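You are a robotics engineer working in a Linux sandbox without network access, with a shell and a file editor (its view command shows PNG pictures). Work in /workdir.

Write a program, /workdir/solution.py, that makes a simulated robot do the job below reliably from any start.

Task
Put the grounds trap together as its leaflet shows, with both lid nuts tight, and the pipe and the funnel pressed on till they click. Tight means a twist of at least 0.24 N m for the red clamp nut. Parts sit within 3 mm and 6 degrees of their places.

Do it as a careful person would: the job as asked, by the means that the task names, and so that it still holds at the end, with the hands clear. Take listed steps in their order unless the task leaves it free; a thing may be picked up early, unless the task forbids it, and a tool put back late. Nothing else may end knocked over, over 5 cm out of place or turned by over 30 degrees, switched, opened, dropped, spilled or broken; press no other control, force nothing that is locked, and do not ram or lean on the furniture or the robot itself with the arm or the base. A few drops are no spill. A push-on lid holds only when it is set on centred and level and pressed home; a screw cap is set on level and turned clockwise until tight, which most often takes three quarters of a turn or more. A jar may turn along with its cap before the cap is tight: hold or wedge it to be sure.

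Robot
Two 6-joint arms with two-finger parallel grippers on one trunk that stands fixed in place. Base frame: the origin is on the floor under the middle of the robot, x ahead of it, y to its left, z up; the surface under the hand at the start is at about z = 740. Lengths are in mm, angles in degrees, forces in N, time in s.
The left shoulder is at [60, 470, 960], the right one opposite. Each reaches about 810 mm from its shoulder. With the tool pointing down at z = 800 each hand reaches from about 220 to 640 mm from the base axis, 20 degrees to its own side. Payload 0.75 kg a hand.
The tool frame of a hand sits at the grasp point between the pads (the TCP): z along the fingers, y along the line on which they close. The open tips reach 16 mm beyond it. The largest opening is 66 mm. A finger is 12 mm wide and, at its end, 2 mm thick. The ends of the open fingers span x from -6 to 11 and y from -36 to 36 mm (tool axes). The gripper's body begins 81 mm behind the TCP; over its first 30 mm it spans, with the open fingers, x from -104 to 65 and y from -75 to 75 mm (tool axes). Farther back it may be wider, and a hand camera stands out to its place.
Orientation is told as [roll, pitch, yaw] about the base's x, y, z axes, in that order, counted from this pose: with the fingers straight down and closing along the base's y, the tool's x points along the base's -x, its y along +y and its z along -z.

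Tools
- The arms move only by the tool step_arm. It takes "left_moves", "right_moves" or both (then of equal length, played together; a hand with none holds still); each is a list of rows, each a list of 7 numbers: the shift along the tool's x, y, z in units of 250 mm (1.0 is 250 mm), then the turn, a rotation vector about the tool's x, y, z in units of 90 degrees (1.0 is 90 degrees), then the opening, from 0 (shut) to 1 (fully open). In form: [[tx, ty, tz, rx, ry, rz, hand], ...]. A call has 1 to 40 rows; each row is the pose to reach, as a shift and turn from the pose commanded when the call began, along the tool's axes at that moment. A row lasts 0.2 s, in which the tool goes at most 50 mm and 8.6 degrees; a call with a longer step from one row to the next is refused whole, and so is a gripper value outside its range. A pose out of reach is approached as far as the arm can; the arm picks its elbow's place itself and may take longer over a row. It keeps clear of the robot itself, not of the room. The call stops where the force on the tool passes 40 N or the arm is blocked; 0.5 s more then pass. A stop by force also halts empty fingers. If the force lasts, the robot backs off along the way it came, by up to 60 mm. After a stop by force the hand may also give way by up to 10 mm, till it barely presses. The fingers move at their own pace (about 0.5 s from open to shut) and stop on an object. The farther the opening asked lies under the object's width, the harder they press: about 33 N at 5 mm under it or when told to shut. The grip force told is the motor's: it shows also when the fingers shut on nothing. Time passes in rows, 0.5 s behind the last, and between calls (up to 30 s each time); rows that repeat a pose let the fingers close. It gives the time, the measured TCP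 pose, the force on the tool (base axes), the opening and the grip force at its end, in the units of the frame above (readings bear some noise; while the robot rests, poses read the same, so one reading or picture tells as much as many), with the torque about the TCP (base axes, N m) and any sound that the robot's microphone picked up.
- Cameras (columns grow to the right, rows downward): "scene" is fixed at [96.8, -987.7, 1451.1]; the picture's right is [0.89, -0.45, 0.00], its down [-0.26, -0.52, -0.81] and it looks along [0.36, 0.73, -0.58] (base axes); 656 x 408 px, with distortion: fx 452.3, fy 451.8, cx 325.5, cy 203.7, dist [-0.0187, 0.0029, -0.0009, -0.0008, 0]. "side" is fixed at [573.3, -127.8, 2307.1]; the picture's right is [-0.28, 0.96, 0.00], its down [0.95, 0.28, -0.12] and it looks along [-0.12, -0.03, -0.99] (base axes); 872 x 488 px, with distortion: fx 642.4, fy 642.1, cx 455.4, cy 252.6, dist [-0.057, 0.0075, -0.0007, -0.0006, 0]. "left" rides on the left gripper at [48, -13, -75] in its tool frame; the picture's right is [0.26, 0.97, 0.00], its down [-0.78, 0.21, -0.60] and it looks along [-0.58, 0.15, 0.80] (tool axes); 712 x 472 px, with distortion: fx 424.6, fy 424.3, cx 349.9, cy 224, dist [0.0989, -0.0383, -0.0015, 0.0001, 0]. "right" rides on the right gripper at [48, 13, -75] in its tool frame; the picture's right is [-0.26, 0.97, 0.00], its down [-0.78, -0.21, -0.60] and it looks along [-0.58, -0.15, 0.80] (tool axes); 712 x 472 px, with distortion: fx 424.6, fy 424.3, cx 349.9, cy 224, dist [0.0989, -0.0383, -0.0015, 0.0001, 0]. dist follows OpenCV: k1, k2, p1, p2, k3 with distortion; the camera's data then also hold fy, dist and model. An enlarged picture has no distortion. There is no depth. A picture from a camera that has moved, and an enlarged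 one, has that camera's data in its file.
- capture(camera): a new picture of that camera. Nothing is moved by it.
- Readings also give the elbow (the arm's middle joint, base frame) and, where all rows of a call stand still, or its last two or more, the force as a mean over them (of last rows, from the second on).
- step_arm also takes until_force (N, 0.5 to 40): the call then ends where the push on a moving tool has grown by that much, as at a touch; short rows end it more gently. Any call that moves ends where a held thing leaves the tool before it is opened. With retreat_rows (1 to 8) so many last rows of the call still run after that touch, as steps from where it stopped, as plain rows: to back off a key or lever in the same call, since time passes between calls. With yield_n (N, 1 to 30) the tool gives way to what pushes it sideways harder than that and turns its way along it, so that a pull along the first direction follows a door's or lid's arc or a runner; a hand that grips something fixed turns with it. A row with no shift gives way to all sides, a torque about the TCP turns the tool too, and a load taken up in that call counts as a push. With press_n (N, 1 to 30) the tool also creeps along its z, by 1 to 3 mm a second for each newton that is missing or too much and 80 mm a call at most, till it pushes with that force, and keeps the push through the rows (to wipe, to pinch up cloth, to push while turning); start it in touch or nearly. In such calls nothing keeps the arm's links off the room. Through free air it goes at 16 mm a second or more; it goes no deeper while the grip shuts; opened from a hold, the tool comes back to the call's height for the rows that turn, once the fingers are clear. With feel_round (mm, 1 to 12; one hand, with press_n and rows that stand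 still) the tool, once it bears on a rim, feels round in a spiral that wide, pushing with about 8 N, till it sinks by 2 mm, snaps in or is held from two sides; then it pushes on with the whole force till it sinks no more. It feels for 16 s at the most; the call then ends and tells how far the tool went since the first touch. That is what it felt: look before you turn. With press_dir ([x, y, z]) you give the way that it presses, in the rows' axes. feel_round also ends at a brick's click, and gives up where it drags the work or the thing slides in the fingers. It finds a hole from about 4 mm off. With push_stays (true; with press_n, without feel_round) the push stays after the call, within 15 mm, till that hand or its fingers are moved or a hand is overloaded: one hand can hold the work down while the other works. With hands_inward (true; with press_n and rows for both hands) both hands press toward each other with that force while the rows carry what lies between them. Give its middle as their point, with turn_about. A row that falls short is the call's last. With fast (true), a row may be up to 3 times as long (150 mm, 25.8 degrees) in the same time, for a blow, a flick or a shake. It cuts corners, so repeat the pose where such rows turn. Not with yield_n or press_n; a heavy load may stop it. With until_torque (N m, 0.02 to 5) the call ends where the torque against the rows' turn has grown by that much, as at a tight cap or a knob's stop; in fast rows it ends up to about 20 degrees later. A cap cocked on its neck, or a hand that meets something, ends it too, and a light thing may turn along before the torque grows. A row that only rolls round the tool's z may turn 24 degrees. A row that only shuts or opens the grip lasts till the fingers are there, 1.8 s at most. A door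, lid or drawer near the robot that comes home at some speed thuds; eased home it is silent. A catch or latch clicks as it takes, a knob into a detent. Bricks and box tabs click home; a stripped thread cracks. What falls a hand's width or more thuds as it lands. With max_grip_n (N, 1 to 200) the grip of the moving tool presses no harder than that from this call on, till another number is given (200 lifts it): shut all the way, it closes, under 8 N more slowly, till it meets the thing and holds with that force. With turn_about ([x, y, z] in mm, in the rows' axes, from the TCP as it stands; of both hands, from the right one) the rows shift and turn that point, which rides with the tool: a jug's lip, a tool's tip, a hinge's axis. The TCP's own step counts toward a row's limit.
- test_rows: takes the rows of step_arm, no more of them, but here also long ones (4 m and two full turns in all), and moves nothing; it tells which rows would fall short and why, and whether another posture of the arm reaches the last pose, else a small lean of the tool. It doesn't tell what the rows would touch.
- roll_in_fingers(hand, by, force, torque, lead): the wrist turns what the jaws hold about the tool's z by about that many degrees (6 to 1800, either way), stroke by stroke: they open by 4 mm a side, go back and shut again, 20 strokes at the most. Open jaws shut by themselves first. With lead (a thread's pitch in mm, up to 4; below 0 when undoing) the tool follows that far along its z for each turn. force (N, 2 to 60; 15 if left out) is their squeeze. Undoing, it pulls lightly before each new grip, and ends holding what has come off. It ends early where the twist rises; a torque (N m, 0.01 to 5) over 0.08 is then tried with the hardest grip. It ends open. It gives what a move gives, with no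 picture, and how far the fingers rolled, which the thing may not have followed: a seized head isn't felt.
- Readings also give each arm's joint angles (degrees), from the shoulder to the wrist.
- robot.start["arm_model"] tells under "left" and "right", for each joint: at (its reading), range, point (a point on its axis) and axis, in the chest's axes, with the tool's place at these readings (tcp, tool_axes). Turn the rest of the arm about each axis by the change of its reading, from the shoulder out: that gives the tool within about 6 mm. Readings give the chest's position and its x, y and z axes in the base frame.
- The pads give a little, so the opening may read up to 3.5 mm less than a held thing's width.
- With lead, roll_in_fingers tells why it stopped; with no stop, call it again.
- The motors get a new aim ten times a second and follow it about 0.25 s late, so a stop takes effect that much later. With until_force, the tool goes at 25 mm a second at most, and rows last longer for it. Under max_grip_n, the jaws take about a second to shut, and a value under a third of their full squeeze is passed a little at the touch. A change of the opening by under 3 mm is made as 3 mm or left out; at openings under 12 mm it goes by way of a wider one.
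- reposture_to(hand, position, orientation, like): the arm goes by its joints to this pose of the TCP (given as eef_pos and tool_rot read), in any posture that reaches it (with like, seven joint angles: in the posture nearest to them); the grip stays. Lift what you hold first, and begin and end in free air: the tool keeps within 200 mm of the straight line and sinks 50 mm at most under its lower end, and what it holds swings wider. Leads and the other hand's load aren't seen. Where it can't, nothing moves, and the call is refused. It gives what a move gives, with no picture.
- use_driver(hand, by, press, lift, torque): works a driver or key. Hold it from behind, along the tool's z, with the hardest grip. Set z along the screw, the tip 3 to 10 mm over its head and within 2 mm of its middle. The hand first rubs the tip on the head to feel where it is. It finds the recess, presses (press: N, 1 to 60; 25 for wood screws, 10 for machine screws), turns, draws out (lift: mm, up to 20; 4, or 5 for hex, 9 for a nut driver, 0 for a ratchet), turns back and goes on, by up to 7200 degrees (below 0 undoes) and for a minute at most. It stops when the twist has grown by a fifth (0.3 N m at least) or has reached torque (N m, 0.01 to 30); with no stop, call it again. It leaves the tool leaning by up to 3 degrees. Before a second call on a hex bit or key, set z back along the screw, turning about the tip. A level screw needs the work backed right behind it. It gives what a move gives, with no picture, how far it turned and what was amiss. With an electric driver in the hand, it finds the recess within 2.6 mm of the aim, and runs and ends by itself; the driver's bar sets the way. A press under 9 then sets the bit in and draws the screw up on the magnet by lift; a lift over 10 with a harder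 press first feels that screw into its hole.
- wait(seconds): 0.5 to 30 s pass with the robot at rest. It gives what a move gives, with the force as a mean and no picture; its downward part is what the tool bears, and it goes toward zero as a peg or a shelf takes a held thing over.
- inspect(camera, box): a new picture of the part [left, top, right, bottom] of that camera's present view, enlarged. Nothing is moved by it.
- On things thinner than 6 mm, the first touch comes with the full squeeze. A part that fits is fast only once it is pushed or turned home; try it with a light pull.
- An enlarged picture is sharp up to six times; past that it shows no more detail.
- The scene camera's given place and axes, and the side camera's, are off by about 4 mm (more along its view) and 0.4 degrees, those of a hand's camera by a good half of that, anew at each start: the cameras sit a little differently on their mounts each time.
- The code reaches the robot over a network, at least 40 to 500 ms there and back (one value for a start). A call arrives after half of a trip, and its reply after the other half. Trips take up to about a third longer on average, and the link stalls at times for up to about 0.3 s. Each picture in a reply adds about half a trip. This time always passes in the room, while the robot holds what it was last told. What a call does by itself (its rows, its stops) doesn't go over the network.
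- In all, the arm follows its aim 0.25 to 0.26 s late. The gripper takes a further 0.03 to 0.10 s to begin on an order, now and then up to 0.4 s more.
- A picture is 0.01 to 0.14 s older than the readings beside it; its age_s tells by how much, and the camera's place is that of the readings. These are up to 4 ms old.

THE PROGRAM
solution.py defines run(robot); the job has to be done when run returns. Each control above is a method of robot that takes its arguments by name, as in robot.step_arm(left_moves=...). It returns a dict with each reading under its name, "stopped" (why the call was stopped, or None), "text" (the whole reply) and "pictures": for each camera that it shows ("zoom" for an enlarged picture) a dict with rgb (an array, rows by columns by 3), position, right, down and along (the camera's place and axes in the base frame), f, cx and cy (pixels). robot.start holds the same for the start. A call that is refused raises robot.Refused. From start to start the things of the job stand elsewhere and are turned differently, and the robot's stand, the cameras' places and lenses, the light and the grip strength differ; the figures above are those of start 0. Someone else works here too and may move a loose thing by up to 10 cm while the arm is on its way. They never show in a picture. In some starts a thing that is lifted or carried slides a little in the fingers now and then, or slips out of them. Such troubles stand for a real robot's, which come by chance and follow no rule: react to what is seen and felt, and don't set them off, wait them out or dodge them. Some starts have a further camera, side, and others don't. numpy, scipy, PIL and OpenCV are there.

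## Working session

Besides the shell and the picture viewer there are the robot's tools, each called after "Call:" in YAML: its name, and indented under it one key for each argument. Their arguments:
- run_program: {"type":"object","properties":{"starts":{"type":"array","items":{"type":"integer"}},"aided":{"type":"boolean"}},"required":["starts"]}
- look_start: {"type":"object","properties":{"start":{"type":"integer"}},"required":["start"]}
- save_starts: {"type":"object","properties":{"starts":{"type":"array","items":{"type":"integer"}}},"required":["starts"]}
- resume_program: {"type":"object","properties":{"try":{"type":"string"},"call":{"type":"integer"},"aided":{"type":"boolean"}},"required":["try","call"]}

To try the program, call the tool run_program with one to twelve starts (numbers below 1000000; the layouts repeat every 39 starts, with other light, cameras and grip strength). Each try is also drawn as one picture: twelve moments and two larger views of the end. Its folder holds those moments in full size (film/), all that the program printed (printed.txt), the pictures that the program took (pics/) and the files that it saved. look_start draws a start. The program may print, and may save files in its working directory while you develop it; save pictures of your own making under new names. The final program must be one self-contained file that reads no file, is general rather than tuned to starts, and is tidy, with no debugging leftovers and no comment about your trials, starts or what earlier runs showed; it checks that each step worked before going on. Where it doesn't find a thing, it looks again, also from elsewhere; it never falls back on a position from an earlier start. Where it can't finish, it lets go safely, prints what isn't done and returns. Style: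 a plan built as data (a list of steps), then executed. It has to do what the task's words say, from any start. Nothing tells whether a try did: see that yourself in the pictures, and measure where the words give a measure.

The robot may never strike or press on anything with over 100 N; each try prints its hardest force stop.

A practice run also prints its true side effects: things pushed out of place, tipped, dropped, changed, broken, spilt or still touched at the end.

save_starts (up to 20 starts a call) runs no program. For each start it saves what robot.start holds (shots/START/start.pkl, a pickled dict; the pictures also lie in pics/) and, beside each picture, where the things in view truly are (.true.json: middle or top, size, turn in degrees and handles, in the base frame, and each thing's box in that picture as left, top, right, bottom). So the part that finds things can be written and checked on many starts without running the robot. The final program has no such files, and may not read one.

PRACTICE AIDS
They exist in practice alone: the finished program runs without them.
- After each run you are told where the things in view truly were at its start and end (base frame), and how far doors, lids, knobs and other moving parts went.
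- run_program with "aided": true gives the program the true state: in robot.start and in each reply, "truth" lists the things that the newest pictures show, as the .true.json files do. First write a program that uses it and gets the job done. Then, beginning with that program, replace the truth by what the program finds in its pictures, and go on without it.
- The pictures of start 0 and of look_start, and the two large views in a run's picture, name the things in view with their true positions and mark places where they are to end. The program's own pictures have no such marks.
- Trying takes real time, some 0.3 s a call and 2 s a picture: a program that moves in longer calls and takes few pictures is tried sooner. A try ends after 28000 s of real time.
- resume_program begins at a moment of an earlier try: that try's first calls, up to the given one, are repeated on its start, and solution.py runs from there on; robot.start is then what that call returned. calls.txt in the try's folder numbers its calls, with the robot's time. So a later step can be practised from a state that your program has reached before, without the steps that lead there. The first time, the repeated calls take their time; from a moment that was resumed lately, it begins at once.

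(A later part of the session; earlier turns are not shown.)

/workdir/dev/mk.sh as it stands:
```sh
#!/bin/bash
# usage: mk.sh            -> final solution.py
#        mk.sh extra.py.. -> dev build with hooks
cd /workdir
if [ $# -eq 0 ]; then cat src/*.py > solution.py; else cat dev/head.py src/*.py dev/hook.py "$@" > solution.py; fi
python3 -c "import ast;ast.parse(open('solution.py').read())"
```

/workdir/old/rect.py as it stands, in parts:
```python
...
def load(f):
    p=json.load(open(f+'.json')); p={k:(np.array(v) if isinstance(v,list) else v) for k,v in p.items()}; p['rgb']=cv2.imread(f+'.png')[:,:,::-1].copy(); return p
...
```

```bash
cd /workdir && dev/mk.sh /dev/null && cat dev/fake.py dev/fakeall.sh dev/head.py && sed -n 290,314p src/g_arm.py
```

```text
# kinematic fake: planning only.  fake.py 0 1 2 ... (v = verbose)
import sys,traceback
exec(open('/workdir/dev/lib.py').read())
VERB='v' in sys.argv
LOG=[]
def dbg(*a):
    LOG.append(a)
    if VERB: print('   ',*a)
class R: pass
def world(s):
    r=R(); r.start=pickle.load(open(f'/workdir/shots/{s}/start.pkl','rb')); cell=Cell(r); th=things(s)
    for k,n in dict(tank='tank',white='white baffle',orange='orange baffle',basket='basket',lid='lid',pipe='standpipe',nut0='first nut',nut1='second nut',funnel='funnel').items():
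        p,t=cell.parts[n],th[k]; x,y,z=t['centre']
        if k=='pipe' and t['tilt']>45: p.rest(flat(x,y,TABLE+19.5,t['yaw']+90)@pose(-35*X,rot(Y*90)),1,1)
        else: p.rest(flat(x,y,TABLE,t['yaw'])@p.stands[0],1,1)
    o,w=cell.parts['orange baffle'],cell.parts['white baffle']; ac=o.centre()-w.centre()
    cell.set_bench(flat(*w.T[:2,3],TABLE,np.degrees(np.arctan2(-ac[0],ac[1]))))
    for a in cell.arms.values(): a.q=a.parked.astype(float).copy(); a.in_step=True; a.friction.terms*=0
    return cell
N=dict(rows=0,calls=0,pics=0,take=0,slide=0,worst=99,where='')
def follow(self,path,free=True,forces=None,**o):
    N['calls']+=1+len(path)//40; N['rows']+=len(path)+3*free
    if free:
        c=min(CELL.arm_clearance(self,q) for q in path[::2])
        if c<N['worst']: N['worst']=c; N['where']=traceback.extract_stack()[-3].name
    self.q=np.array(path[-1]); return None
def grip(self,op):
    N['calls']+=1; self.asked=self.opening=float(op)
    if op==0:
        t=self.tool()[:3,3]; p=min(CELL.known(),key=lambda p:min(norm((p.T@g)[:3,3]-t) for g in p.grips) if len(p.grips) else 20); self.opening=p.width-1
def roll(self,angle,step=0,**o):
    self.q=self.q.copy(); self.q[5]=angle; self.opening=32; N['calls']+=1; N['rows']+=15
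    for r in range(0,360,45):
        c=CELL.arm_clearance(self,self.q+np.eye(6)[5]*r)
        if c<N['worst']: N['worst']=c; N['where']='roll'
    return 'torque' if 'until_torque' in o and 'press_n' not in o else None
def call(self,*a,**k): self.reply={'stopped':'torque','time':0}
Arm.roll,Arm.call=roll,call
R.roll_in_fingers=None
def feel(self,goal,step,force):
    self.follow(self.path_to(goal,step),free=False); return False
def look(self,cams,parts,around=None):
    N['pics']+=len(cams); self.known(); return {p:list(cams) for p in parts}
Arm.follow,Arm.grip,Arm.feel,Cell.look=follow,grip,feel,look
Arm.resync=Arm.ease=lambda s:None
Arm.push=Arm.feel_round=lambda s,*a:True
def lower(arm,at):
    arm.follow(arm.path_to(at(0),5),free=False); return 0
_take,_slide=take,slide
def take(cell,part,onward):
    N['take']+=1; return _take(cell,part,onward)
def slide(*a):
    N['slide']+=1; return _slide(*a)
WAY=[]
_clear=clear_way
def clear_way(cell,way):
    WAY[:]=list(way); return _clear(cell,way)
def plot(cell,tag):
    im=np.full((640,1500,3),255,np.uint8); f=lambda p:np.rint(np.c_[(800-p[:,1]),(760-p[:,0])]).astype(np.int32)
    for b in cell.fixtures: cv2.polylines(im,[f(apply(b.T,corners_of(b.low,b.high)[[0,2,6,4]]))],True,(128,128,128),2)
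    cv2.polylines(im,[f(apply(cell.bench,corners_of((*BENCH[0],0),(*BENCH[1],0))[[0,2,6,4]]))],True,(0,128,128),2)
    for p in cell.known():
        for u in f(apply(p.T,p.points)): cv2.circle(im,tuple(u),3,(0,0,200) if 'nut' in p.name else (200,0,0) if p.name=='funnel' else (0,0,0),-1)
    for T in WAY[::3]+WAY[-1:]: cv2.polylines(im,[f(apply(T,corners_of((-140,-85,0),(140,85,0))[[0,2,6,4]]))],True,(0,180,0),2)
    cv2.putText(im,tag,(10,50),0,1.8,(0,0,255),3); return cv2.resize(im,None,fx=.3,fy=.3,interpolation=cv2.INTER_AREA)
if _name=='__main__':
  ims=[]
  for s in [int(a) for a in sys.argv[1:] if a.isdigit()]:
    CELL=cell=world(s); N.update(rows=0,calls=0,pics=0,take=0,slide=0,worst=99); t0=time.process_time(); LOG.clear(); res='ok'; ims.append(plot(cell,str(s)))
    try:
        for row in PLAN[3:]:
            if VERB: print(row[0],'%.0fs'%(time.process_time()-t0))
            globals()[row[1].__name__](cell,*[cell.parts[row[2]]] if row[2] else [])
            if row[1].__name__=='bring_tank': ims.append(plot(cell,str(s))); tk=N['take']
    except Trouble as e:
        res='FAIL %s: %s'%(row[0],e)
        if VERB: traceback.print_exc()
        if len(ims)%2: ims.append(plot(cell,str(s))); tk=-1
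    print(s,res,'rows %d'%N['rows'],'calls %d pics %d takes %d (clear %d) slides %d arms %.0f %s cpu %.0f'%(N['calls'],N['pics'],N['take'],tk,N['slide'],N['worst'],N['where'],time.process_time()-t0),cell.tank.T[:2,3].round(),round(yaw_of(cell.tank.T)),'maxcost %.0f'%max([float(l[-1].split()[1]) for l in LOG if l[0]=='grasp']+[0]),flush=True)
  cv2.imwrite(f'/workdir/v/plan{s}.png',ims[-1])
#!/bin/bash
cd /workdir; export OMP_NUM_THREADS=1 OPENBLAS_NUM_THREADS=1
L=${@:-$(seq 0 38)}
echo $L | xargs -n1 -P2 python3 dev/fake.py 2>&1 | sort -n
import sys as _sys, types as _types
__name__ = 'sol'
_m = _sys.modules['sol'] = _types.ModuleType('sol')
def _get(n, _g=globals()):
    if n in _g: return _g[n]
    raise AttributeError(n)
_m.__getattr__ = _get
        if stopped:
            raise Trouble(f'the {self.name} arm was stopped: {stopped}')

    def move(self, goal, step=20, tolerance=np.inf):
        """Go straight to a pose through free air, and correct till the TCP is within tolerance."""
        for tries in range(5):
            self.glide(self.path_to(goal, step))
            if norm(gap(goal, self.tool())[0] * SIDEWAYS) < tolerance * (1 + tries / 3):
                break

    def aim(self, goal, points):
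        """Line up by the light joints, so that the shoulder alone brings points of the tool to where they are at goal.

        The shoulder and the elbow move in jerks of some millimetres. Gives the joint angles at goal.
        """
        def misses(q):
            T = self.tool(q)
            shifts = (apply(goal, points) - apply(T, points)) * SIDEWAYS
            return np.r_[shifts.ravel() / np.sqrt(len(points)), 0.7 * gap(T, goal)[1][:2]]
        for tries in range(6):
            J = np.array([misses(self.q) - misses(self.q + turn) for turn in np.eye(6)]).T
            step = np.linalg.solve(J.T @ J + np.diag([1, 0, 1e6, 0.1, 0.1, 0.3]), J.T @ misses(self.q))
            light = self.q + step * (1, 0, 0, 1, 1, 1)
            if tries == 5 or np.abs(apply(self.tool(light) - self.tool(), points) * SIDEWAYS).max() < 0.45 + 0.1 * tries:
                return self.q + step * (0, 1, 0, 0, 0, 0)
```

Call:
run_program:
  starts: [6]
  aided: true

```text
start 6: the program ran to its end; ended at 1196 s after 496 calls; force stops 0; side effects: none; picture: runs/034_start6/film.png
truly, at the start (base frame, mm): grounds trap tank middle [472.0, -83.0, 813.0], turned -90.0 degrees; white baffle middle [520.0, 147.0, 811.0], turned -90.0 degrees; orange baffle middle [520.0, 203.0, 811.0], turned -90.0 degrees; strainer basket middle [516.0, 303.0, 780.0], turned 75.0 degrees; trap lid middle [450.0, -455.0, 758.0], turned 93.0 degrees; white standpipe middle [400.0, 133.0, 759.0], turned 57.0 degrees; red clamp nut middle [311.0, -328.0, 748.0], turned 87.0 degrees; red clamp nut middle [280.0, 0.0, 748.0], turned -175.0 degrees; blue inlet funnel middle [299.0, -66.0, 765.0], turned 81.0 degrees
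truly, at the end (base frame, mm): grounds trap tank middle [339.0, -26.0, 813.0], turned -97.0 degrees; white baffle middle [340.0, -12.0, 806.0], turned -97.0 degrees; orange baffle middle [333.0, -77.0, 807.0], turned -97.0 degrees; strainer basket middle [349.0, 52.0, 820.0], turned 83.0 degrees; trap lid middle [338.0, -27.0, 888.0], turned -97.0 degrees; white standpipe middle [327.0, -124.0, 819.0], turned 71.0 degrees; red clamp nut middle [320.0, -181.0, 883.0], turned -81.0 degrees; red clamp nut middle [358.0, 129.0, 883.0], turned -29.0 degrees; blue inlet funnel middle [348.0, 57.0, 900.0], turned 173.0 degrees
truly, parts that move: brown mailer left inner wall turns from 90 (shut) to 0 (open) degrees: 0 at the start, 0 to 0 on the way, 0 at the end; brown mailer left wall top turns from 90 (shut) to 0 (open) degrees: 0 at the start, 0 to 0 on the way, 0 at the end; brown mailer left outer wall turns from 90 (shut) to 0 (open) degrees: -0 at the start, -0 to -0 on the way, -0 at the end
the standpipe did not click
The grounds trap is put together.
```

```bash
cd /workdir && cut -c1-260 runs/034_start6/dbg.txt | grep -v '  try ' | head -230
```

```text
[0] == checkpoint step (<function find_tank at 0x7ff550cc0040>, None) t=0 pics 0
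[25] == checkpoint step (<function calibrate at 0x7ff550cc00e0>, None) t=111 pics 8
[29] look 0.5s tank 0.72(2521) d5.1/0.6
[32] look 0.4s tank 0.67(3313) d4.2/0.7
[34] look 0.3s tank 0.57(2982) d2.4/0.2
[38] look 0.3s tank 0.69(2703) d2.6/0.1
[41] look 0.3s tank 0.66(2444) d2.6/0.2
[43] look 0.2s tank 0.71(2409) d0.9/0.1
[43] == checkpoint step (<function find_parts at 0x7ff550cc0180>, None) t=164 pics 14
[59] == checkpoint step (<function bring_tank at 0x7ff550cbff60>, None) t=201 pics 24
[59] chart [469.5 -89.7] -91 stay inf best 77.4 goal [318.4  45.7] -91 (array([361. , -38.7]), '-110')
[59] stopover standpipe [399.4 127.4 759.4] (array([365. , 270. , 759.5]), array([0., 1., 0.]))
[62] look 0.2s standp 0.79(170) d1.3/0.0
[65] grasp standpipe left 5 23 miss [ 0.  -1.2 -0.3 -0.2  0.   0. ] open 36.8 cost 10.6
[70] put down False [ 1.  -0.6 -0.2 -0.1 -0.3  0.2] F [-1.7  1.9  6.9]
[73] stopover funnel [296.  -69.2 765.1] (array([295., 165., 765.]), array([0., 0., 1.]))
[75] look 0.3s funnel 0.89(359) d0.2/0.0
[78] grasp funnel left 1 21 miss [-0.2 -1.2  2.6 -0.3 -0.   0.1] open 54.8 cost 6.3
[82] put down True [ 0.1 -0.   0.3  0.1  0.  -0.4] F [-0.3 -0.2  3.7]
[86] stopover first nut [278.   -2.2 747.7] (array([275. , 235. , 747.7]), array([0., 0., 1.]))
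[88] look 0.3s first  0.66(193) d0.4/0.0
[91] grasp first nut left 0 18 miss [ 0.1 -0.9  1.1 -0.3 -0.1  0. ] open 32.8 cost 5.2
[95] put down True [ 0.7 -0.7  0.7 -0.   0.  -0.2] F [-1.1  0.3  1. ]
[102] look 0.2s tank 0.70(1615) d0.1/0.0
[106] slid right [ 17. -84. 112.] [-0.3 -1.   0. ] 28 miss [ 12.6 -10.5  -4.5  -1.5  -0.3   0.5] F [ 14.8 -13.8  -0.3] 4.0
[111] look 0.4s tank 0.63(3216) d6.1/4.2
[111] chart [366.  -47.3] -106 stay 58.3 best 52.3 goal [318.4  45.7] -91 (array([333.7, -30.6]), '-98')
[115] look 0.2s tank 0.63(1700) d0.6/0.3
[119] slid left [-75. -84. 112.] [-0.3 -1.   0. ] 10 miss [ 5.   3.  -2.   0.2 -0.1  1.4] F [13.8 -3.9 -4.2] 3.0
[124] look 0.5s tank 0.67(3129) d4.6/2.8
[124] chart [342.8 -25.7] -95 stay 57.2 best 51.9 goal [318.4  45.7] -91 (array([331.8, -30.5]), '-98')
[124] stopover funnel [295.4 165.  765. ] (array([330., 200., 765.]), array([0., 0., 1.]))
[126] look 0.2s funnel 0.86(370) d0.7/0.0
[129] grasp funnel left 1 19 miss [ 0.2  0.1  0.   0.2 -0.1  0.1] open 53.8 cost 6.5
[133] put down True [ 0.5 -0.7 -0.1 -0.2 -0.1  0.3] F [-0.6  0.4  5.5]
[140] look 0.3s tank 0.57(1081) d0.5/0.1
[144] slid right [ 17.  84. 112.] [ 0.5 -0.9  0. ] 4 miss [ 4.3 -1.7  1.7  0.  -0.6  0.1] F [18.4  9.9 -0.4] 3.0
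[149] look 0.3s tank 0.65(3217) d1.6/0.1
[149] chart [336.9 -30.9] -98 stay 51.5 best 51.9 goal [318.4  45.7] -91 None
[149] == checkpoint step (<function press_on at 0x7ff550cc0b80>, 'standpipe') t=432 pics 34
[151] look 0.2s standp 0.59(275) d1.1/0.2
[154] grasp standpipe left 3 0 miss [ 0.5 -0.7  0.8  0.1 -0.2  0. ] open 37.8 cost 19.3
[155] == checkpoint holding standpipe t=448 pics 35
[164] look 0.8s tank 0.00(8),0.64(820) d0.5/0.1 | standp 0.87(134),0.73(188) d2.0/0.5
[164] lined up change 1.2 miss [-0.4 -3.   6.2] [ 0.3  0.2 -0.1] doubt [0.56, 0.33, 0.54, 0.29, 0.22, 0.66]
[167] look 0.1s tank 0.00(8),0.67(807) d0.1/0.0 | standp 0.84(134),0.79(190) d0.1/0.1
[167] lined up change 0.0 miss [ 0.3 -1.3  1.3] [-0.3  0.   0.2] doubt [0.49, 0.27, 0.49, 0.21, 0.19, 0.66]
[170] aimed [ 0.4 -0.1 -0.1  0.3 -0.1  0. ]
[171] lowered standpipe [ 0.4 -0.3 14.5  0.1  0.3  0.2] F [0.5 0.3 1.7] TRUE [100.7   0.3  94. ] yaw -156.0 tilt 179.0
[172] felt standpipe [-0.4 -3.1  5.  -0.8  0.5  0.6] F [-0.5  4.8  4.1] ['the left tool went since the first touch: [0.3, 0.0, -8.1]', 'stopped in row 2 (left hand): it sank and bears again, or is held from two sides; the commanded pose is now the measured one
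[179] pushed in grip False TRUE [99.7  0.2 79. ] yaw -163.0 tilt 180.0
[186] tips [ 0.5 -1.9 -4.9 -0.8  0.2  0.3] [-0.9  1.2 -0.4] 21.8
[195] pushed False [-0.2 -2.1 -3.9 -0.8  0.9  0.7] [ 0.1 -1.  -1.6] 21.8
[198] pressed False TRUE [98.7  0.  79. ] yaw -163.0 tilt 180.0
[198] TROUBLE Trouble('the standpipe did not click') 
[198] stopover standpipe [ 323.1 -129.1  818.9] (array([330. , 340. , 759.5]), array([0.7, 0.7, 0. ]))
[202] look 0.2s standp 0.65(279) d0.6/0.3
[205] grasp standpipe left 3 0 miss [-1.  -0.3  0.1 -0.2 -0.1 -0.2] open 36.8 cost 18.6
[209] put down False [ 1.1 -0.2 -1.3  0.1 -0.1  0.2] F [-3.1  0.3  5.8]
[214] look 0.2s standp 0.65(294) d3.0/0.7
[217] grasp standpipe left 13 13 miss [-0.6  0.6 -0.7 -0.1  0.1  0.2] open 36.5 cost 22.9
[218] == checkpoint holding standpipe t=575 pics 41
[224] look 0.9s tank 0.70(239),0.71(1151) d0.7/0.1 | standp 0.55(315),0.70(140) d0.8/0.3
[224] lined up change 0.7 miss [-0.7 -1.5  4.8] [-0.2 -0.2 -0.1] doubt [0.24, 0.2, 0.3, 0.17, 0.18, 0.65]
[227] look 0.3s tank 0.61(192),0.69(1122) d0.1/0.0 | standp 0.56(321),0.71(140) d0.1/0.0
[227] lined up change 0.0 miss [-0.6 -0.8 -0.3] [ 0.1  0.1 -0.1] doubt [0.19, 0.16, 0.24, 0.13, 0.14, 0.64]
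[230] aimed [-0.6  0.1 -0.3  0.2 -0.1 -0.1]
[231] lowered standpipe [ 1.2  0.4  0.2 -0.3  0.2  0.1] F [-1.6  3.9  5.2] TRUE [99.7  0.2 80. ] yaw 168.0 tilt 0.0
[237] pushed in grip True TRUE [98.7  0.  79. ] yaw 168.0 tilt 0.0
[240] pressed True TRUE [98.7  0.  79. ] yaw 168.0 tilt 0.0
[240] == checkpoint step (<function set_in at 0x7ff550cc0a40>, 'white baffle') t=617 pics 45
[244] look 0.3s white  0.81(624) d0.3/0.1
[248] grasp white baffle left 1 1 miss [ 0.  -0.   0.4 -0.   0.  -0. ] open 12.0 cost 8.4
[249] == checkpoint holding white baffle t=639 pics 46
[254] look 1.0s tank 0.76(1242),0.66(2197) d0.5/0.1 | white  0.66(133),0.85(1009) d1.0/0.5
[254] lined up change 1.4 miss [ 2.7 -0.2  0. ] [0.5 0.4 0.2] doubt [0.23, 0.26, 0.32, 0.14, 0.12, 0.17]
[257] look 0.3s tank 0.76(1249),0.65(2205) d0.1/0.0 | white  0.64(137),0.84(1008) d0.2/0.1
[257] lined up change 0.2 miss [-0.4  0.5  0.5] [ 0.1 -0.1  0.1] doubt [0.17, 0.21, 0.25, 0.1, 0.09, 0.12]
[258] aimed [-0.  -1.   0.1  0.2  0.2 -0. ]
[261] lowered white baffle [ 1.8 -0.7  0.3 -0.  -0.4 -0.1] F [-1.3  2.4  0.4] TRUE [-14.1   0.3  67. ] yaw 0.0 tilt 0.0
[268] look 0.5s tank 0.65(1089),0.62(2025) d0.1/0.0 | white  0.85(135),0.80(479) d1.1/0.3
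[268] confirm white baffle [ 0.5 -0.3 -0.6] [-0.3  0.1 -0.1] TRUE [-14.   -0.7  66. ] yaw 0.0 tilt 0.0
[268] == checkpoint step (<function set_in at 0x7ff550cc0a40>, 'orange baffle') t=679 pics 52
[271] look 0.3s orange 0.82(545) d0.8/0.3
[276] grasp orange baffle left 8 0 miss [-0.5  0.2  0.1  0.1 -0.  -0.1] open 12.0 cost 16.7
[277] == checkpoint holding orange baffle t=704 pics 53
[282] look 1.0s tank 0.63(860),0.66(2092) d0.1/0.0 | orange 0.65(86),0.80(538) d2.0/0.8
[282] lined up change 1.8 miss [ 0.  -0.7  2. ] [0.8 0.  0. ] doubt [0.29, 0.24, 0.34, 0.13, 0.17, 0.14]
[284] look 0.3s tank 0.61(842),0.65(2092) d0.0/0.0 | orange 0.71(86),0.78(536) d0.0/0.0
[284] lined up change 0.0 miss [ 0.  -0.7  2.2] [0.8 0.  0. ] doubt [0.21, 0.18, 0.26, 0.09, 0.12, 0.1]
[288] aimed [ 0.2 -3.   0.1  1.3  0.5 -0.1]
[291] lowered orange baffle [ 1.   0.3 -0.5  0.2 -0.1 -0. ] F [-2.3  1.8  4.9] TRUE [51.4  0.3 67. ] yaw 0.0 tilt 0.0
[297] look 0.6s tank 0.74(829),0.61(1727) d0.0/0.0 | orange 0.76(218),0.90(248) d1.6/0.3
[297] confirm orange baffle [-0.9 -1.2 -0.3] [ 0.1 -0.2 -0.2] TRUE [51.2  1.3 67. ] yaw 0.0 tilt 0.0
[297] == checkpoint step (<function set_in at 0x7ff550cc0a40>, 'basket') t=744 pics 59
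[300] look 0.3s basket 0.81(724) d0.4/0.0
[303] grasp basket left 0 0 miss [ 1.3  0.4 -0.1  0.2 -0.1 -0.1] open 12.5 cost 3.7
[304] == checkpoint holding basket t=761 pics 60
[308] look 0.6s tank 0.00(0),0.63(1263) d0.1/0.0 | basket 0.80(81),0.81(845) d0.8/0.3
[308] lined up change 0.7 miss [-0.4  0.   4.7] [-0.1 -0.   0.2] doubt [0.3, 0.57, 0.4, 0.11, 0.11, 0.15]
[311] look 0.2s tank 0.00(0),0.64(1268) d0.0/0.0 | basket 0.78(91),0.80(848) d0.1/0.0
[311] lined up change 0.1 miss [-0.4  0.1 -1.6] [0.  0.  0.2] doubt [0.24, 0.45, 0.34, 0.08, 0.09, 0.11]
[314] aimed [ 0.2 -0.2  0.1  0.1  0.3 -0.1]
[320] lowered basket [ 0.6 -0.4  0.9 -0.4 -0.4 -0.1] F [0.8 0.4 0.3] TRUE [-78.5  -0.6  80. ] yaw -180.0 tilt 0.0
[327] look 0.5s tank 0.77(643),0.60(1493) d0.0/0.0 | basket 0.72(778),0.82(981) d0.9/0.3
[327] confirm basket [-0.6 -0.7  0.2] [0.1 0.3 0.1] TRUE [-78.6   0.4  80. ] yaw -180.0 tilt 0.0
[327] == checkpoint step (<function set_in at 0x7ff550cc0a40>, 'lid') t=800 pics 66
[329] look 0.3s lid 0.89(794) d0.6/0.2
[333] grasp lid right 7 0 miss [-0.9 -0.2 -1.   0.   0.3  0. ] open 13.5 cost 4.5
[334] == checkpoint holding lid t=815 pics 67
[342] look 0.8s tank 0.58(1002),0.00(0) d0.4/0.1 | lid 0.82(954),0.66(73) d1.0/0.9
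[342] lined up change 0.7 miss [-2.6 -2.6 -0.1] [-0.2  1.2 -0.1] doubt [0.52, 0.28, 0.44, 0.14, 0.11, 0.16]
[345] look 0.1s tank 0.60(1001),0.00(0) d0.1/0.0 | lid 0.81(949),0.66(73) d0.3/0.1
[345] lined up change 0.1 miss [-0.8 -1.2 -2.3] [-0.2  0.4 -0. ] doubt [0.43, 0.22, 0.38, 0.11, 0.08, 0.12]
[347] aimed [-0.3  0.2  0.1 -0.1  0.2 -0. ]
[348] lowered lid [-1.2 -0.5 -0.8 -0.3  0.3  0. ] F [-1.3 -1.8 -2.7] TRUE [  1.1  -0.9 148. ] yaw 0.0 tilt 0.0
[355] look 0.7s tank 0.60(508),0.00(35) d0.2/0.0 | lid 0.89(1051),0.71(819) d2.3/0.1
[355] confirm lid [ 1.4 -1.5 -0.9] [0.1 0.1 0.1] TRUE [  1.1  -0.9 148. ] yaw 0.0 tilt 0.0
[355] == checkpoint step (<function screw_on at 0x7ff550cc0d60>, 'first nut') t=858 pics 73
[358] look 0.2s first  0.64(192) d1.1/0.0
[362] grasp first nut left 0 2 miss [-0.1 -0.6 -0.2 -0.1  0.1 -0.1] open 32.8 cost 10.3
[363] == checkpoint holding first nut t=878 pics 74
[369] look 0.8s tank 0.00(0),0.00(38) d0.4/0.0 | lid 0.80(246),0.82(356) d0.5/0.0 | first  0.69(135),0.63(113) d0.9/0.9
[369] lined up change 0.6 miss [-0.9 -2.   1.6] [0.9 0.4 0. ] doubt [0.26, 0.37, 0.37, 0.54, 0.54, 0.64]
[372] look 0.2s tank 0.00(0),0.00(29) d0.0/0.0 | lid 0.80(243),0.81(340) d0.0/0.0 | first  0.69(135),0.56(123) d0.1/0.1
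[372] lined up change 0.1 miss [-1.5 -1.8 -1.1] [-0.1  0.4 -0. ] doubt [0.22, 0.27, 0.28, 0.39, 0.46, 0.64]
[373] aimed [-0.1 -0.1  0.2  0.5  0.4  0. ]
[374] lowered first nut [0.6 0.2 6.8 0.7 0.3 0. ] F [-2.3  1.9  3.9] TRUE [303.2   9.    8. ] yaw -176.0 tilt 0.0 TRUE [-156.2   -0.   150. ] yaw 79.0 tilt 0.0
[376] look 0.5s tank 0.00(1),0.00(12) d0.0/0.0 | lid 0.83(200),0.82(310) d0.1/0.0 | first  0.71(135),0.61(120) d0.3/0.8
[376] nut seen [-0.3 -0.4  7. ]
[377] first turn -146 165 [0.1 1.1 5.8] F [ 0.  -0.3 -0.1] [0.07, 0.11, 0.03] [] TRUE [303.2   9.    8. ] yaw -176.0 tilt 0.0 TRUE [-156.2   -0.   149. ] yaw 129.0 tilt 0.0
[379] == checkpoint nut on stud t=913 pics 80
[383] straddle [1.1 1.  4.2] [-0.7 -0.  -0.2] [ 0.1  1.1  0.5  0.1 -0.   0. ]
[384] stroke t925 165 33.0 F [ 0.8 -0.4 -0.3] [0.09, 0.07, 0.04] [] TRUE [303.2   9.    8. ] yaw -176.0 tilt 0.0 TRUE [-156.2   -0.   148. ] yaw 163.0 tilt 0.0
[385] straddle [ 0.3 -0.1  1.1] [-0.1 -0.  -1.4] [ 0.3 -0.1  1.1 -0.1 -0.  -1.4]
[386] stroke t934 164 32.5 F [ 3.9 -2.6  0.4] [0.03, 0.02, 0.07] [] TRUE [303.2   9.    8. ] yaw -176.0 tilt 0.0 TRUE [-156.2   -0.   147. ] yaw -160.0 tilt 0.0
[387] straddle [0.5 0.1 1.1] [-0.1 -0.  -1.7] [ 0.5  0.1  1.1 -0.1 -0.  -1.7]
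[388] stroke t944 164 32.5 F [ 1.4 -0.6 -0.2] [0.11, 0.05, 0.01] [] TRUE [303.2   9.    8. ] yaw -176.0 tilt 0.0 TRUE [-156.2   -0.   146. ] yaw -129.0 tilt 0.0
[389] straddle [-0.2  0.   1.3] [-0.  -0.  -1.6] [-0.2  0.   1.3 -0.  -0.  -1.6]
[390] stroke t953 165 32.5 F [ 1.6 -1.4  0.2] [0.11, -0.02, 0.02] [] TRUE [303.2   9.    8. ] yaw -176.0 tilt 0.0 TRUE [-156.2   -0.   145. ] yaw -99.0 tilt 0.0
[391] straddle [-0.6  0.2  0.5] [-0.   0.1 -1.1] [-0.6  0.2  0.5 -0.   0.1 -1.1]
[392] stroke t962 165 32.5 F [0.8 1.2 2.4] [0.03, 0.08, 0.02] [] TRUE [303.2   9.    8. ] yaw -176.0 tilt 0.0 TRUE [-156.2   -0.   144. ] yaw -70.0 tilt 0.0
[393] straddle [0.2 0.5 0.6] [ 0.  -0.  -1.1] [ 0.2  0.5  0.6  0.  -0.  -1.1]
[394] stroke t971 60 33.8 F [ 0.  -1.6  0.6] [-0.05, -0.12, -0.11] ['stopped in row 13 (left hand): the torque grew by the amount asked; the commanded pose is now the measured one'] TRUE [303.2   9.    8. ] yaw -176.0 tilt 0.0 TRUE [-156.2   -0.   143. ] yaw 7
[397] straddle [ 1.3 -0.1  0.7] [ 0.3 -0.  -0.7] [ 1.3 -0.1  0.7  0.3 -0.  -0.7]
[398] stroke t982 -154 32.0 F [ 1.4 -1.7  2.6] [0.01, 0.3, -0.04] ['stopped in row 13 (left hand): the torque grew by the amount asked; the commanded pose is now the measured one'] TRUE [303.2   9.    8. ] yaw -176.0 tilt 0.0 TRUE [-156.2   -0.   143. ] yaw 68
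[404] look 0.5s tank 0.00(14),0.53(71) d0.3/0.1 | lid 0.87(180),0.85(489) d0.1/0.0 | first  0.68(191),0.58(170) d0.6/0.1
[404] confirm first nut [-0.5 -0.1 -0.4] [0.1 0.  0. ] TRUE [303.2   9.    8. ] yaw -176.0 tilt 0.0 TRUE [-156.2   -0.   143. ] yaw 68.0 tilt 0.0
[404] == checkpoint step (<function screw_on at 0x7ff550cc0d60>, 'second nut') t=988 pics 82
[406] look 0.2s second 0.60(191) d0.7/0.0
[410] grasp second nut right 0 23 miss [-1.   0.1 -0.1 -0.   0.2  0. ] open 32.0 cost 8.8
[411] == checkpoint holding second nut t=1003 pics 83
[418] look 0.8s tank 0.75(65),0.78(49) d0.9/0.1 | lid 0.91(237),0.00(92) d0.7/0.1 | second 0.60(105),0.65(130) d2.2/0.6
[418] lined up change 1.5 miss [ 2.  -0.5  1.4] [-0.1 -0.7 -0.1] doubt [0.42, 0.31, 0.35, 0.56, 0.53, 0.65]
[420] look 0.3s tank 0.71(61),0.78(49) d0.1/0.0 | lid 0.92(237),0.00(87) d0.0/0.0 | second 0.68(121),0.56(136) d0.2/0.2
[420] lined up change 0.1 miss [ 2.1 -0.4  1.5] [-0.2 -0.6 -0.1] doubt [0.37, 0.24, 0.31, 0.48, 0.38, 0.65]
[421] aimed [-0.4  0.5  0.3 -0.7  0.3 -0.4]
[422] lowered second nut [ 0.9  0.3  4.6 -0.6  0.3 -0.5] F [-1.4 -2.6  1.4] TRUE [156.2   0.  150. ] yaw 26.0 tilt 0.0 TRUE [-156.2   -0.   143. ] yaw 68.0 tilt 0.0
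[424] look 0.5s tank 0.00(33),0.71(63) d0.1/0.0 | lid 0.92(176),0.43(81) d0.2/0.1 | second 0.67(117),0.64(136) d0.2/1.3
[424] nut seen [ 1.5 -0.7  4.9]
[425] first turn -140 165 [-0.1  1.1  4. ] F [-5.6 -3.4 14.4] [-0.15, 0.19, 0.02] [] TRUE [156.2   0.  149. ] yaw 82.0 tilt 0.0 TRUE [-156.2   -0.   143. ] yaw 68.0 tilt 0.0
[427] == checkpoint nut on stud t=1038 pics 89
[432] straddle [5.4 1.1 3.9] [ 0.3 -0.4 -0.7] [ 0.8  0.9 -0.1  0.1 -0.1  0.1]
[433] stroke t1052 165 32.5 F [ 2.   3.4 -1.3] [-0.09, 0.03, 0.05] [] TRUE [156.2   0.  148. ] yaw 115.0 tilt 0.0 TRUE [-156.2   -0.   143. ] yaw 68.0 tilt 0.0
[434] straddle [ 0.4  0.  -0.6] [ 0.  -0.1 -1.5] [ 0.4  0.  -0.6  0.  -0.1 -1.5]
[435] stroke t1061 165 32.5 F [ 2.9  2.5 -0.2] [-0.06, -0.03, 0.03] [] TRUE [156.2   0.  147. ] yaw 145.0 tilt 0.0 TRUE [-156.2   -0.   143. ] yaw 68.0 tilt 0.0
[436] straddle [-0.1 -0.7 -0.7] [-0.2  0.  -1.6] [-0.1 -0.7 -0.7 -0.2  0.  -1.6]
[437] stroke t1071 165 32.5 F [ 0.2  0.6 -1.2] [0.05, 0.04, 0.01] [] TRUE [156.2   0.  146. ] yaw 175.0 tilt 0.0 TRUE [-156.2   -0.   143. ] yaw 68.0 tilt 0.0
[438] straddle [ 0.2  0.4 -0.8] [ 0.1 -0.2 -1.2] [ 0.2  0.4 -0.8  0.1 -0.2 -1.2]
[439] stroke t1080 164 32.5 F [ 2.3  2.1 -1.2] [-0.01, -0.08, 0.06] [] TRUE [156.2   0.  145. ] yaw -154.0 tilt 0.0 TRUE [-156.2   -0.   143. ] yaw 68.0 tilt 0.0
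[440] straddle [-0.6 -0.7 -0.7] [-0.2  0.1 -1.9] [-0.6 -0.7 -0.7 -0.2  0.1 -1.9]
[441] stroke t1089 164 32.5 F [ 0.3  0.3 -1.7] [0.08, -0.12, 0.05] [] TRUE [156.2   0.  144. ] yaw -124.0 tilt 0.0 TRUE [-156.2   -0.   143. ] yaw 68.0 tilt 0.0
[442] straddle [ 0.5 -0.5 -0.6] [-0.1 -0.1 -1.6] [ 0.5 -0.5 -0.6 -0.1 -0.1 -1.6]
[443] stroke t1098 58 32.0 F [-9.1 -3.   4. ] [-0.02, 0.01, -0.19] ['stopped in row 13 (right hand): the torque grew by the amount asked; the commanded pose is now the measured one'] TRUE [156.2   0.  143. ] yaw 16.0 tilt 0.0 TRUE [-156.2   -0.   143. ] yaw 68
[446] straddle [ 0.2  1.  -0.7] [-0.3  0.1 -0.3] [ 0.2  1.  -0.7 -0.3  0.1 -0.3]
[447] stroke t1108 -156 32.0 F [ 1.1  0.3 -0.4] [-0.22, -0.23, -0.05] ['stopped in row 12 (right hand): the torque grew by the amount asked; the commanded pose is now the measured one'] TRUE [156.2   0.  143. ] yaw 16.0 tilt 0.0 TRUE [-156.2   -0.   143. ] yaw
[453] look 0.6s tank 0.70(40),0.00(14) d0.5/0.0 | lid 0.97(356),0.62(313) d0.4/0.0 | second 0.42(171),0.66(190) d1.5/0.2
[453] confirm second nut [-0.2  0.2 -1.2] [ 0.   0.2 -0. ] TRUE [156.2   0.  143. ] yaw 16.0 tilt 0.0 TRUE [-156.2   -0.   143. ] yaw 68.0 tilt 0.0
[453] == checkpoint step (<function press_on at 0x7ff550cc0b80>, 'funnel') t=1114 pics 91
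[455] look 0.2s funnel 0.89(384) d0.2/0.0
[459] grasp funnel left 1 23 miss [-0.4 -0.1  0.3 -0.  -0.2 -0.4] open 54.8 cost 6.6
[460] == checkpoint holding funnel t=1131 pics 92
[467] look 0.9s tank 0.00(0),0.42(104) d0.4/0.0 | lid 0.79(220),0.74(562) d0.5/0.0 | funnel 0.80(349),0.71(310) d1.3/0.4
[467] lined up change 1.2 miss [-1.4  0.9  1.4] [ 0.2  0.3 -0.2] doubt [0.2, 0.24, 0.23, 0.17, 0.18, 0.64]
[469] look 0.4s tank 0.00(0),0.00(93) d0.0/0.0 | lid 0.80(231),0.79(562) d0.1/0.0 | funnel 0.79(347),0.72(321) d0.1/0.0
[469] lined up change 0.1 miss [-1.4  0.9  1.3] [ 0.2  0.3 -0.2] doubt [0.14, 0.17, 0.18, 0.13, 0.13, 0.64]
[471] aimed [ 0.1 -0.   0.1  0.5  0.2 -0.2]
[472] lowered funnel [ 0.1 -0.1  1.1  0.4  0.3  0. ] F [-0.1  0.5  2.5] TRUE [-83.5  -1.2 161. ] yaw -100.0 tilt 0.0
[479] pushed in grip False TRUE [-85.2  -3.4 169. ] yaw -99.0 tilt 8.0
[486] tips [ 0.6  1.7  0.5  0.4 -0.1 -0.1] [-2.   3.3 -1.3] 38.8
[491] pushed True [-3.8  5.  -2.8  2.4  1.4 -0.5] [-0.7  0.4 -1.6] 38.8
[494] pressed True TRUE [-83.5  -1.2 160. ] yaw -90.0 tilt 0.0
[494] == checkpoint step (<function withdraw at 0x7ff550cc0e00>, None) t=1188 pics 96
[496] END t=1196 pics 96 cpu 163
```

View /workdir/runs/034_start6/film.png

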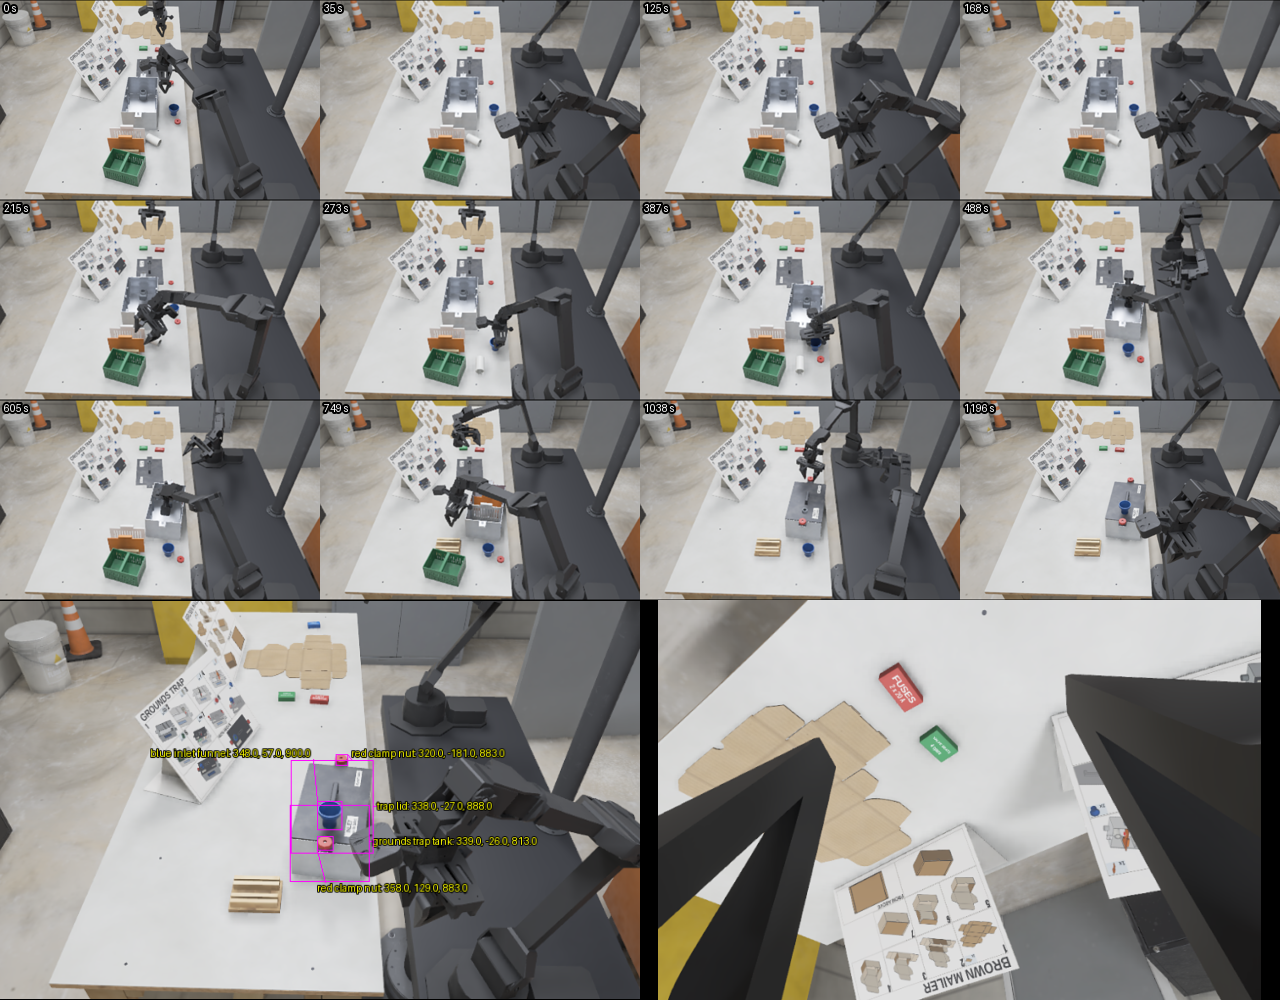

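```bash
cd /workdir && ls -la --time-style=full-iso runs/034_start6 | head -8; ls -la --time-style=full-iso runs/034_start6 | tail -8; grep -E 'stroke t9(62|71|82)|stroke t1(089|098|108)' runs/034_start6/dbg.txt | cut -c1-420; cat dev/lg.py; python3 - <<'E'
import pickle
log,_=pickle.load(open('runs/034_start6/log.pkl','rb'))
for n,name,kw,r in log:
    if n in (394,398,443,447):
        print(n,name,{k:(v if not k.endswith('moves') else len(v)) for k,v in kw.items()})
        print(r['text'][:1500])
        print([t for t in r.get('truth',[]) if 'nut' in t['name']])
E
```

```text
total 18728
drwxr-xr-x  5 agent agent    4096 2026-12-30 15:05:52.976261872 +0000 .
drwxr-xr-x 41 agent agent    4096 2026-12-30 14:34:37.052346117 +0000 ..
-rw-r--r--  1 agent agent   10345 1970-01-01 00:00:00.000000000 +0000 calls.txt
-rw-r--r--  1 agent agent 4511987 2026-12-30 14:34:39.580346004 +0000 cp_000.pkl
-rw-r--r--  1 agent agent  428523 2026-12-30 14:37:29.372338379 +0000 cp_025.pkl
-rw-r--r--  1 agent agent  428525 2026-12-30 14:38:25.260606317 +0000 cp_043.pkl
-rw-r--r--  1 agent agent  478442 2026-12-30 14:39:32.330588462 +0000 cp_059.pkl
-rw-r--r--  1 agent agent   21340 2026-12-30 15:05:08.356263876 +0000 dbg.txt
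drwxr-xr-x  2 agent agent    4096 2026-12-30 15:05:52.900261875 +0000 film
-rw-r--r--  1 agent agent 1232738 1970-01-01 00:00:00.000000000 +0000 film.png
-rw-r--r--  1 agent agent 1718029 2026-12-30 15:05:08.368263875 +0000 log.pkl
drwxr-xr-x  2 agent agent    4096 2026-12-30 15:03:57.008267080 +0000 look
drwxr-xr-x  2 agent agent   12288 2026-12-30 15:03:56.503092787 +0000 pics
-rw-r--r--  1 agent agent      62 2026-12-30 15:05:08.356263876 +0000 printed.txt
-rw-r--r--  1 agent agent  128135 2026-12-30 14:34:37.063860677 +0000 solution.py
[392] stroke t962 165 32.5 F [0.8 1.2 2.4] [0.03, 0.08, 0.02] [] TRUE [303.2   9.    8. ] yaw -176.0 tilt 0.0 TRUE [-156.2   -0.   144. ] yaw -70.0 tilt 0.0
[394] stroke t971 60 33.8 F [ 0.  -1.6  0.6] [-0.05, -0.12, -0.11] ['stopped in row 13 (left hand): the torque grew by the amount asked; the commanded pose is now the measured one'] TRUE [303.2   9.    8. ] yaw -176.0 tilt 0.0 TRUE [-156.2   -0.   143. ] yaw 74.0 tilt 0.0
[398] stroke t982 -154 32.0 F [ 1.4 -1.7  2.6] [0.01, 0.3, -0.04] ['stopped in row 13 (left hand): the torque grew by the amount asked; the commanded pose is now the measured one'] TRUE [303.2   9.    8. ] yaw -176.0 tilt 0.0 TRUE [-156.2   -0.   143. ] yaw 68.0 tilt 0.0
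[441] stroke t1089 164 32.5 F [ 0.3  0.3 -1.7] [0.08, -0.12, 0.05] [] TRUE [156.2   0.  144. ] yaw -124.0 tilt 0.0 TRUE [-156.2   -0.   143. ] yaw 68.0 tilt 0.0
[443] stroke t1098 58 32.0 F [-9.1 -3.   4. ] [-0.02, 0.01, -0.19] ['stopped in row 13 (right hand): the torque grew by the amount asked; the commanded pose is now the measured one'] TRUE [156.2   0.  143. ] yaw 16.0 tilt 0.0 TRUE [-156.2   -0.   143. ] yaw 68.0 tilt 0.0
[447] stroke t1108 -156 32.0 F [ 1.1  0.3 -0.4] [-0.22, -0.23, -0.05] ['stopped in row 12 (right hand): the torque grew by the amount asked; the commanded pose is now the measured one'] TRUE [156.2   0.  143. ] yaw 16.0 tilt 0.0 TRUE [-156.2   -0.   143. ] yaw 68.0 tilt 0.0
import sys,glob,pickle,numpy as np
np.set_printoptions(precision=1,suppress=True,linewidth=200)
log,_=pickle.load(open(glob.glob(f'/workdir/runs/{sys.argv[1]}*/log.pkl')[0],'rb')); a,b=int(sys.argv[2]),int(sys.argv[3])
for n,name,kw,r in log:
    if a<=n<=b:
        h='left' if 'left_moves' in kw or kw.get('hand')=='left' else 'right'
        if 'left_eef_pos' not in r: print(n,name,kw); continue
        rows=kw.get(h+'_moves',[]); o={k:v for k,v in kw.items() if 'moves' not in k and k not in('like','hand','position','orientation')}
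        print(n,name[:7],h[0],len(rows),o or '','t',r['time'],r[h+'_eef_pos'],r[h+'_tool_rot'],'F',r[h+'_force'],'op',r[h+'_opening'],r[h+'_grasp_force'],[l[:150] for l in r['text'].split('\n') if not l.startswith(('left_','right_','chest','time','stops so','left joints','right joints'))] or '')
394 step_arm {'left_moves': 16, 'max_grip_n': 9, 'until_torque': 0.15}
time: 970.8
left_eef_pos: [359.9, 133.2, 895.9]
left_tool_rot: [-2.1, 0.6, -108.0]
left_force: [0.0, -1.6, 0.6]
left_torque: [-0.05, -0.12, -0.11]
left_opening: 33.8
left_grasp_force: 11.5
left_joint angles: [48.1, 24.8, 0.0, 87.0, 0.6, 70.3, -60.1]
left_elbow: [180.1, 336.0, 1206.9]
right_eef_pos: [418.8, -103.6, 1057.2]
right_tool_rot: [63.6, 71.8, -11.1]
right_force: [0.1, 0.2, -0.1]
right_torque: [-0.02, 0.0, -0.04]
right_opening: 65.5
right_grasp_force: 0.0
right_joint angles: [23.2, 23.0, 0.0, 92.3, 86.5, 78.5, 49.2]
right_elbow: [218.0, -401.9, 1212.9]
left joints allow a turn about the tool's z of: [110.0, -230.0]
chest position: [0.0, 0.1, 959.9]
chest axes: [[1.0, 0.0, 0.0], [0.0, 1.0, 0.0], [0.0, 0.0, 1.0]]
stopped in row 13 (left hand): the torque grew by the amount asked; the commanded pose is now the measured one
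[{'name': 'red clamp nut', 'centre': [311.0, -328.0, 748.0], 'size': [34.0, 34.0, 16.0], 'yaw': 87.0, 'tilt': 0, 'foot_top_z': [740.0, 756.0]}, {'name': 'red clamp nut', 'centre': [358.0, 129.0, 883.0], 'size': [34.0, 34.0, 16.0], 'yaw': -23.0, 'tilt': 0, 'foot_top_z': [875.0, 891.0]}]
398 step_arm {'left_moves': 39, 'max_grip_n': 200, 'until_torque': 0.35}
time: 981.5
left_eef_pos: [359.9, 133.6, 896.3]
left_tool_rot: [1.6, -1.7, 106.0]
left_force: [1.4, -1.7, 2.6]
left_torque: [0.01, 0.3, -0.04]
left_opening: 32.0
left_grasp_force: 30.4
left_joint angles: [48.0, 24.8, 0.0, 87.0, 0.7, 70.4, 153.7]
left_elbow: [180.1, 336.0, 1206.9]
right_eef_pos: [418.8, -103.6, 1057.2]
right_tool_rot: [63.6, 71.8, -11.0]
right_force: [0.2, 0.4, 0.2]
right_torque: [0.0, 0.02, 0.02]
right_opening: 65.5
right_grasp_force: 0.0
right_joint angles: [23.2, 23.0, 0.0, 92.3, 86.5, 78.5, 49.2]
right_elbow: [218.0, -401.9, 1212.9]
left joints allow a turn about the tool's z of: [330.0, -20.0]
chest position: [0.0, 0.1, 959.9]
chest axes: [[1.0, 0.0, 0.0], [0.0, 1.0, 0.0], [0.0, 0.0, 1.0]]
stopped in row 13 (left hand): the torque grew by the amount asked; the commanded pose is now the measured one
[{'name': 'red clamp nut', 'centre': [311.0, -328.0, 748.0], 'size': [34.0, 34.0, 16.0], 'yaw': 87.0, 'tilt': 0, 'foot_top_z': [740.0, 756.0]}, {'name': 'red clamp nut', 'centre': [358.0, 129.0, 883.0], 'size': [34.0, 34.0, 16.0], 'yaw': -29.0, 'tilt': 0, 'foot_top_z': [875.0, 891.0]}]
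443 step_arm {'right_moves': 16, 'max_grip_n': 9, 'until_torque': 0.15}
time: 1097.7
left_eef_pos: [94.0, -115.0, 1063.4]
left_tool_rot: [-64.4, 73.4, 103.4]
left_force: [0.5, 0.0, -0.5]
left_torque: [0.0, 0.0, 0.0]
left_opening: 66.0
left_grasp_force: 0.1
left_joint angles: [106.4, 50.7, 0.0, 42.4, -82.7, 94.7, -101.4]
left_elbow: [-15.9, 211.0, 1103.9]
right_eef_pos: [311.5, -173.2, 894.2]
right_tool_rot: [1.1, -1.7, -7.8]
right_force: [-9.1, -3.0, 4.0]
right_torque: [-0.02, 0.01, -0.19]
right_opening: 32.0
right_grasp_force: 7.3
right_joint angles: [50.1, 12.1, 0.0, 107.3, -1.0, 58.8, 58.4]
right_elbow: [138.1, -377.0, 1240.9]
right joints allow a turn about the tool's z of: [110.0, -230.0]
chest position: [-0.3, 0.0, 959.9]
chest axes: [[1.0, 0.0, 0.0003], [0.0, 1.0, 0.0001], [-0.0003, -0.0001, 1.0]]
stopped in row 13 (right hand): the torque grew by the amount asked; the commanded pose is now the measured one
[{'name': 'red clamp nut', 'centre': [320.0, -181.0, 883.0], 'size': [34.0, 34.0, 16.0], 'yaw': -81.0, 'tilt': 0, 'foot_top_z': [875.0, 891.0]}, {'name': 'red clamp nut', 'centre': [358.0, 129.0, 883.0], 'size': [34.0, 34.0, 16.0], 'yaw': -29.0, 'tilt': 0, 'foot_top_z': [875.0, 891.0]}]
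447 step_arm {'right_moves': 39, 'max_grip_n': 200, 'until_torque': 0.35}
time: 1107.5
left_eef_pos: [94.0, -114.9, 1063.4]
left_tool_rot: [-64.4, 73.4, 103.4]
left_force: [0.2, -0.2, -0.4]
left_torque: [-0.03, -0.01, 0.04]
left_opening: 66.0
left_grasp_force: 0.0
left_joint angles: [106.4, 50.7, 0.0, 42.4, -82.7, 94.7, -101.4]
left_elbow: [-15.9, 211.0, 1103.9]
right_eef_pos: [316.4, -175.1, 894.8]
right_tool_rot: [0.3, 2.6, -153.4]
right_force: [1.1, 0.3, -0.4]
right_torque: [-0.22, -0.23, -0.05]
right_opening: 32.0
right_grasp_force: 30.5
right_joint angles: [49.7, 12.1, 0.0, 107.2, -1.5, 58.4, -156.3]
right_elbow: [138.0, -378.0, 1241.2]
right joints allow a turn about the tool's z of: [330.0, -20.0]
chest position: [0.0, 0.1, 959.9]
chest axes: [[1.0, 0.0, 0.0], [0.0, 1.0, 0.0], [0.0, 0.0, 1.0]]
stopped in row 12 (right hand): the torque grew by the amount asked; the commanded pose is now the measured one
[{'name': 'red clamp nut', 'centre': [320.0, -181.0, 883.0], 'size': [34.0, 34.0, 16.0], 'yaw': -81.0, 'tilt': 0, 'foot_top_z': [875.0, 891.0]}, {'name': 'red clamp nut', 'centre': [358.0, 129.0, 883.0], 'size': [34.0, 34.0, 16.0], 'yaw': -29.0, 'tilt': 0, 'foot_top_z': [875.0, 891.0]}]
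```

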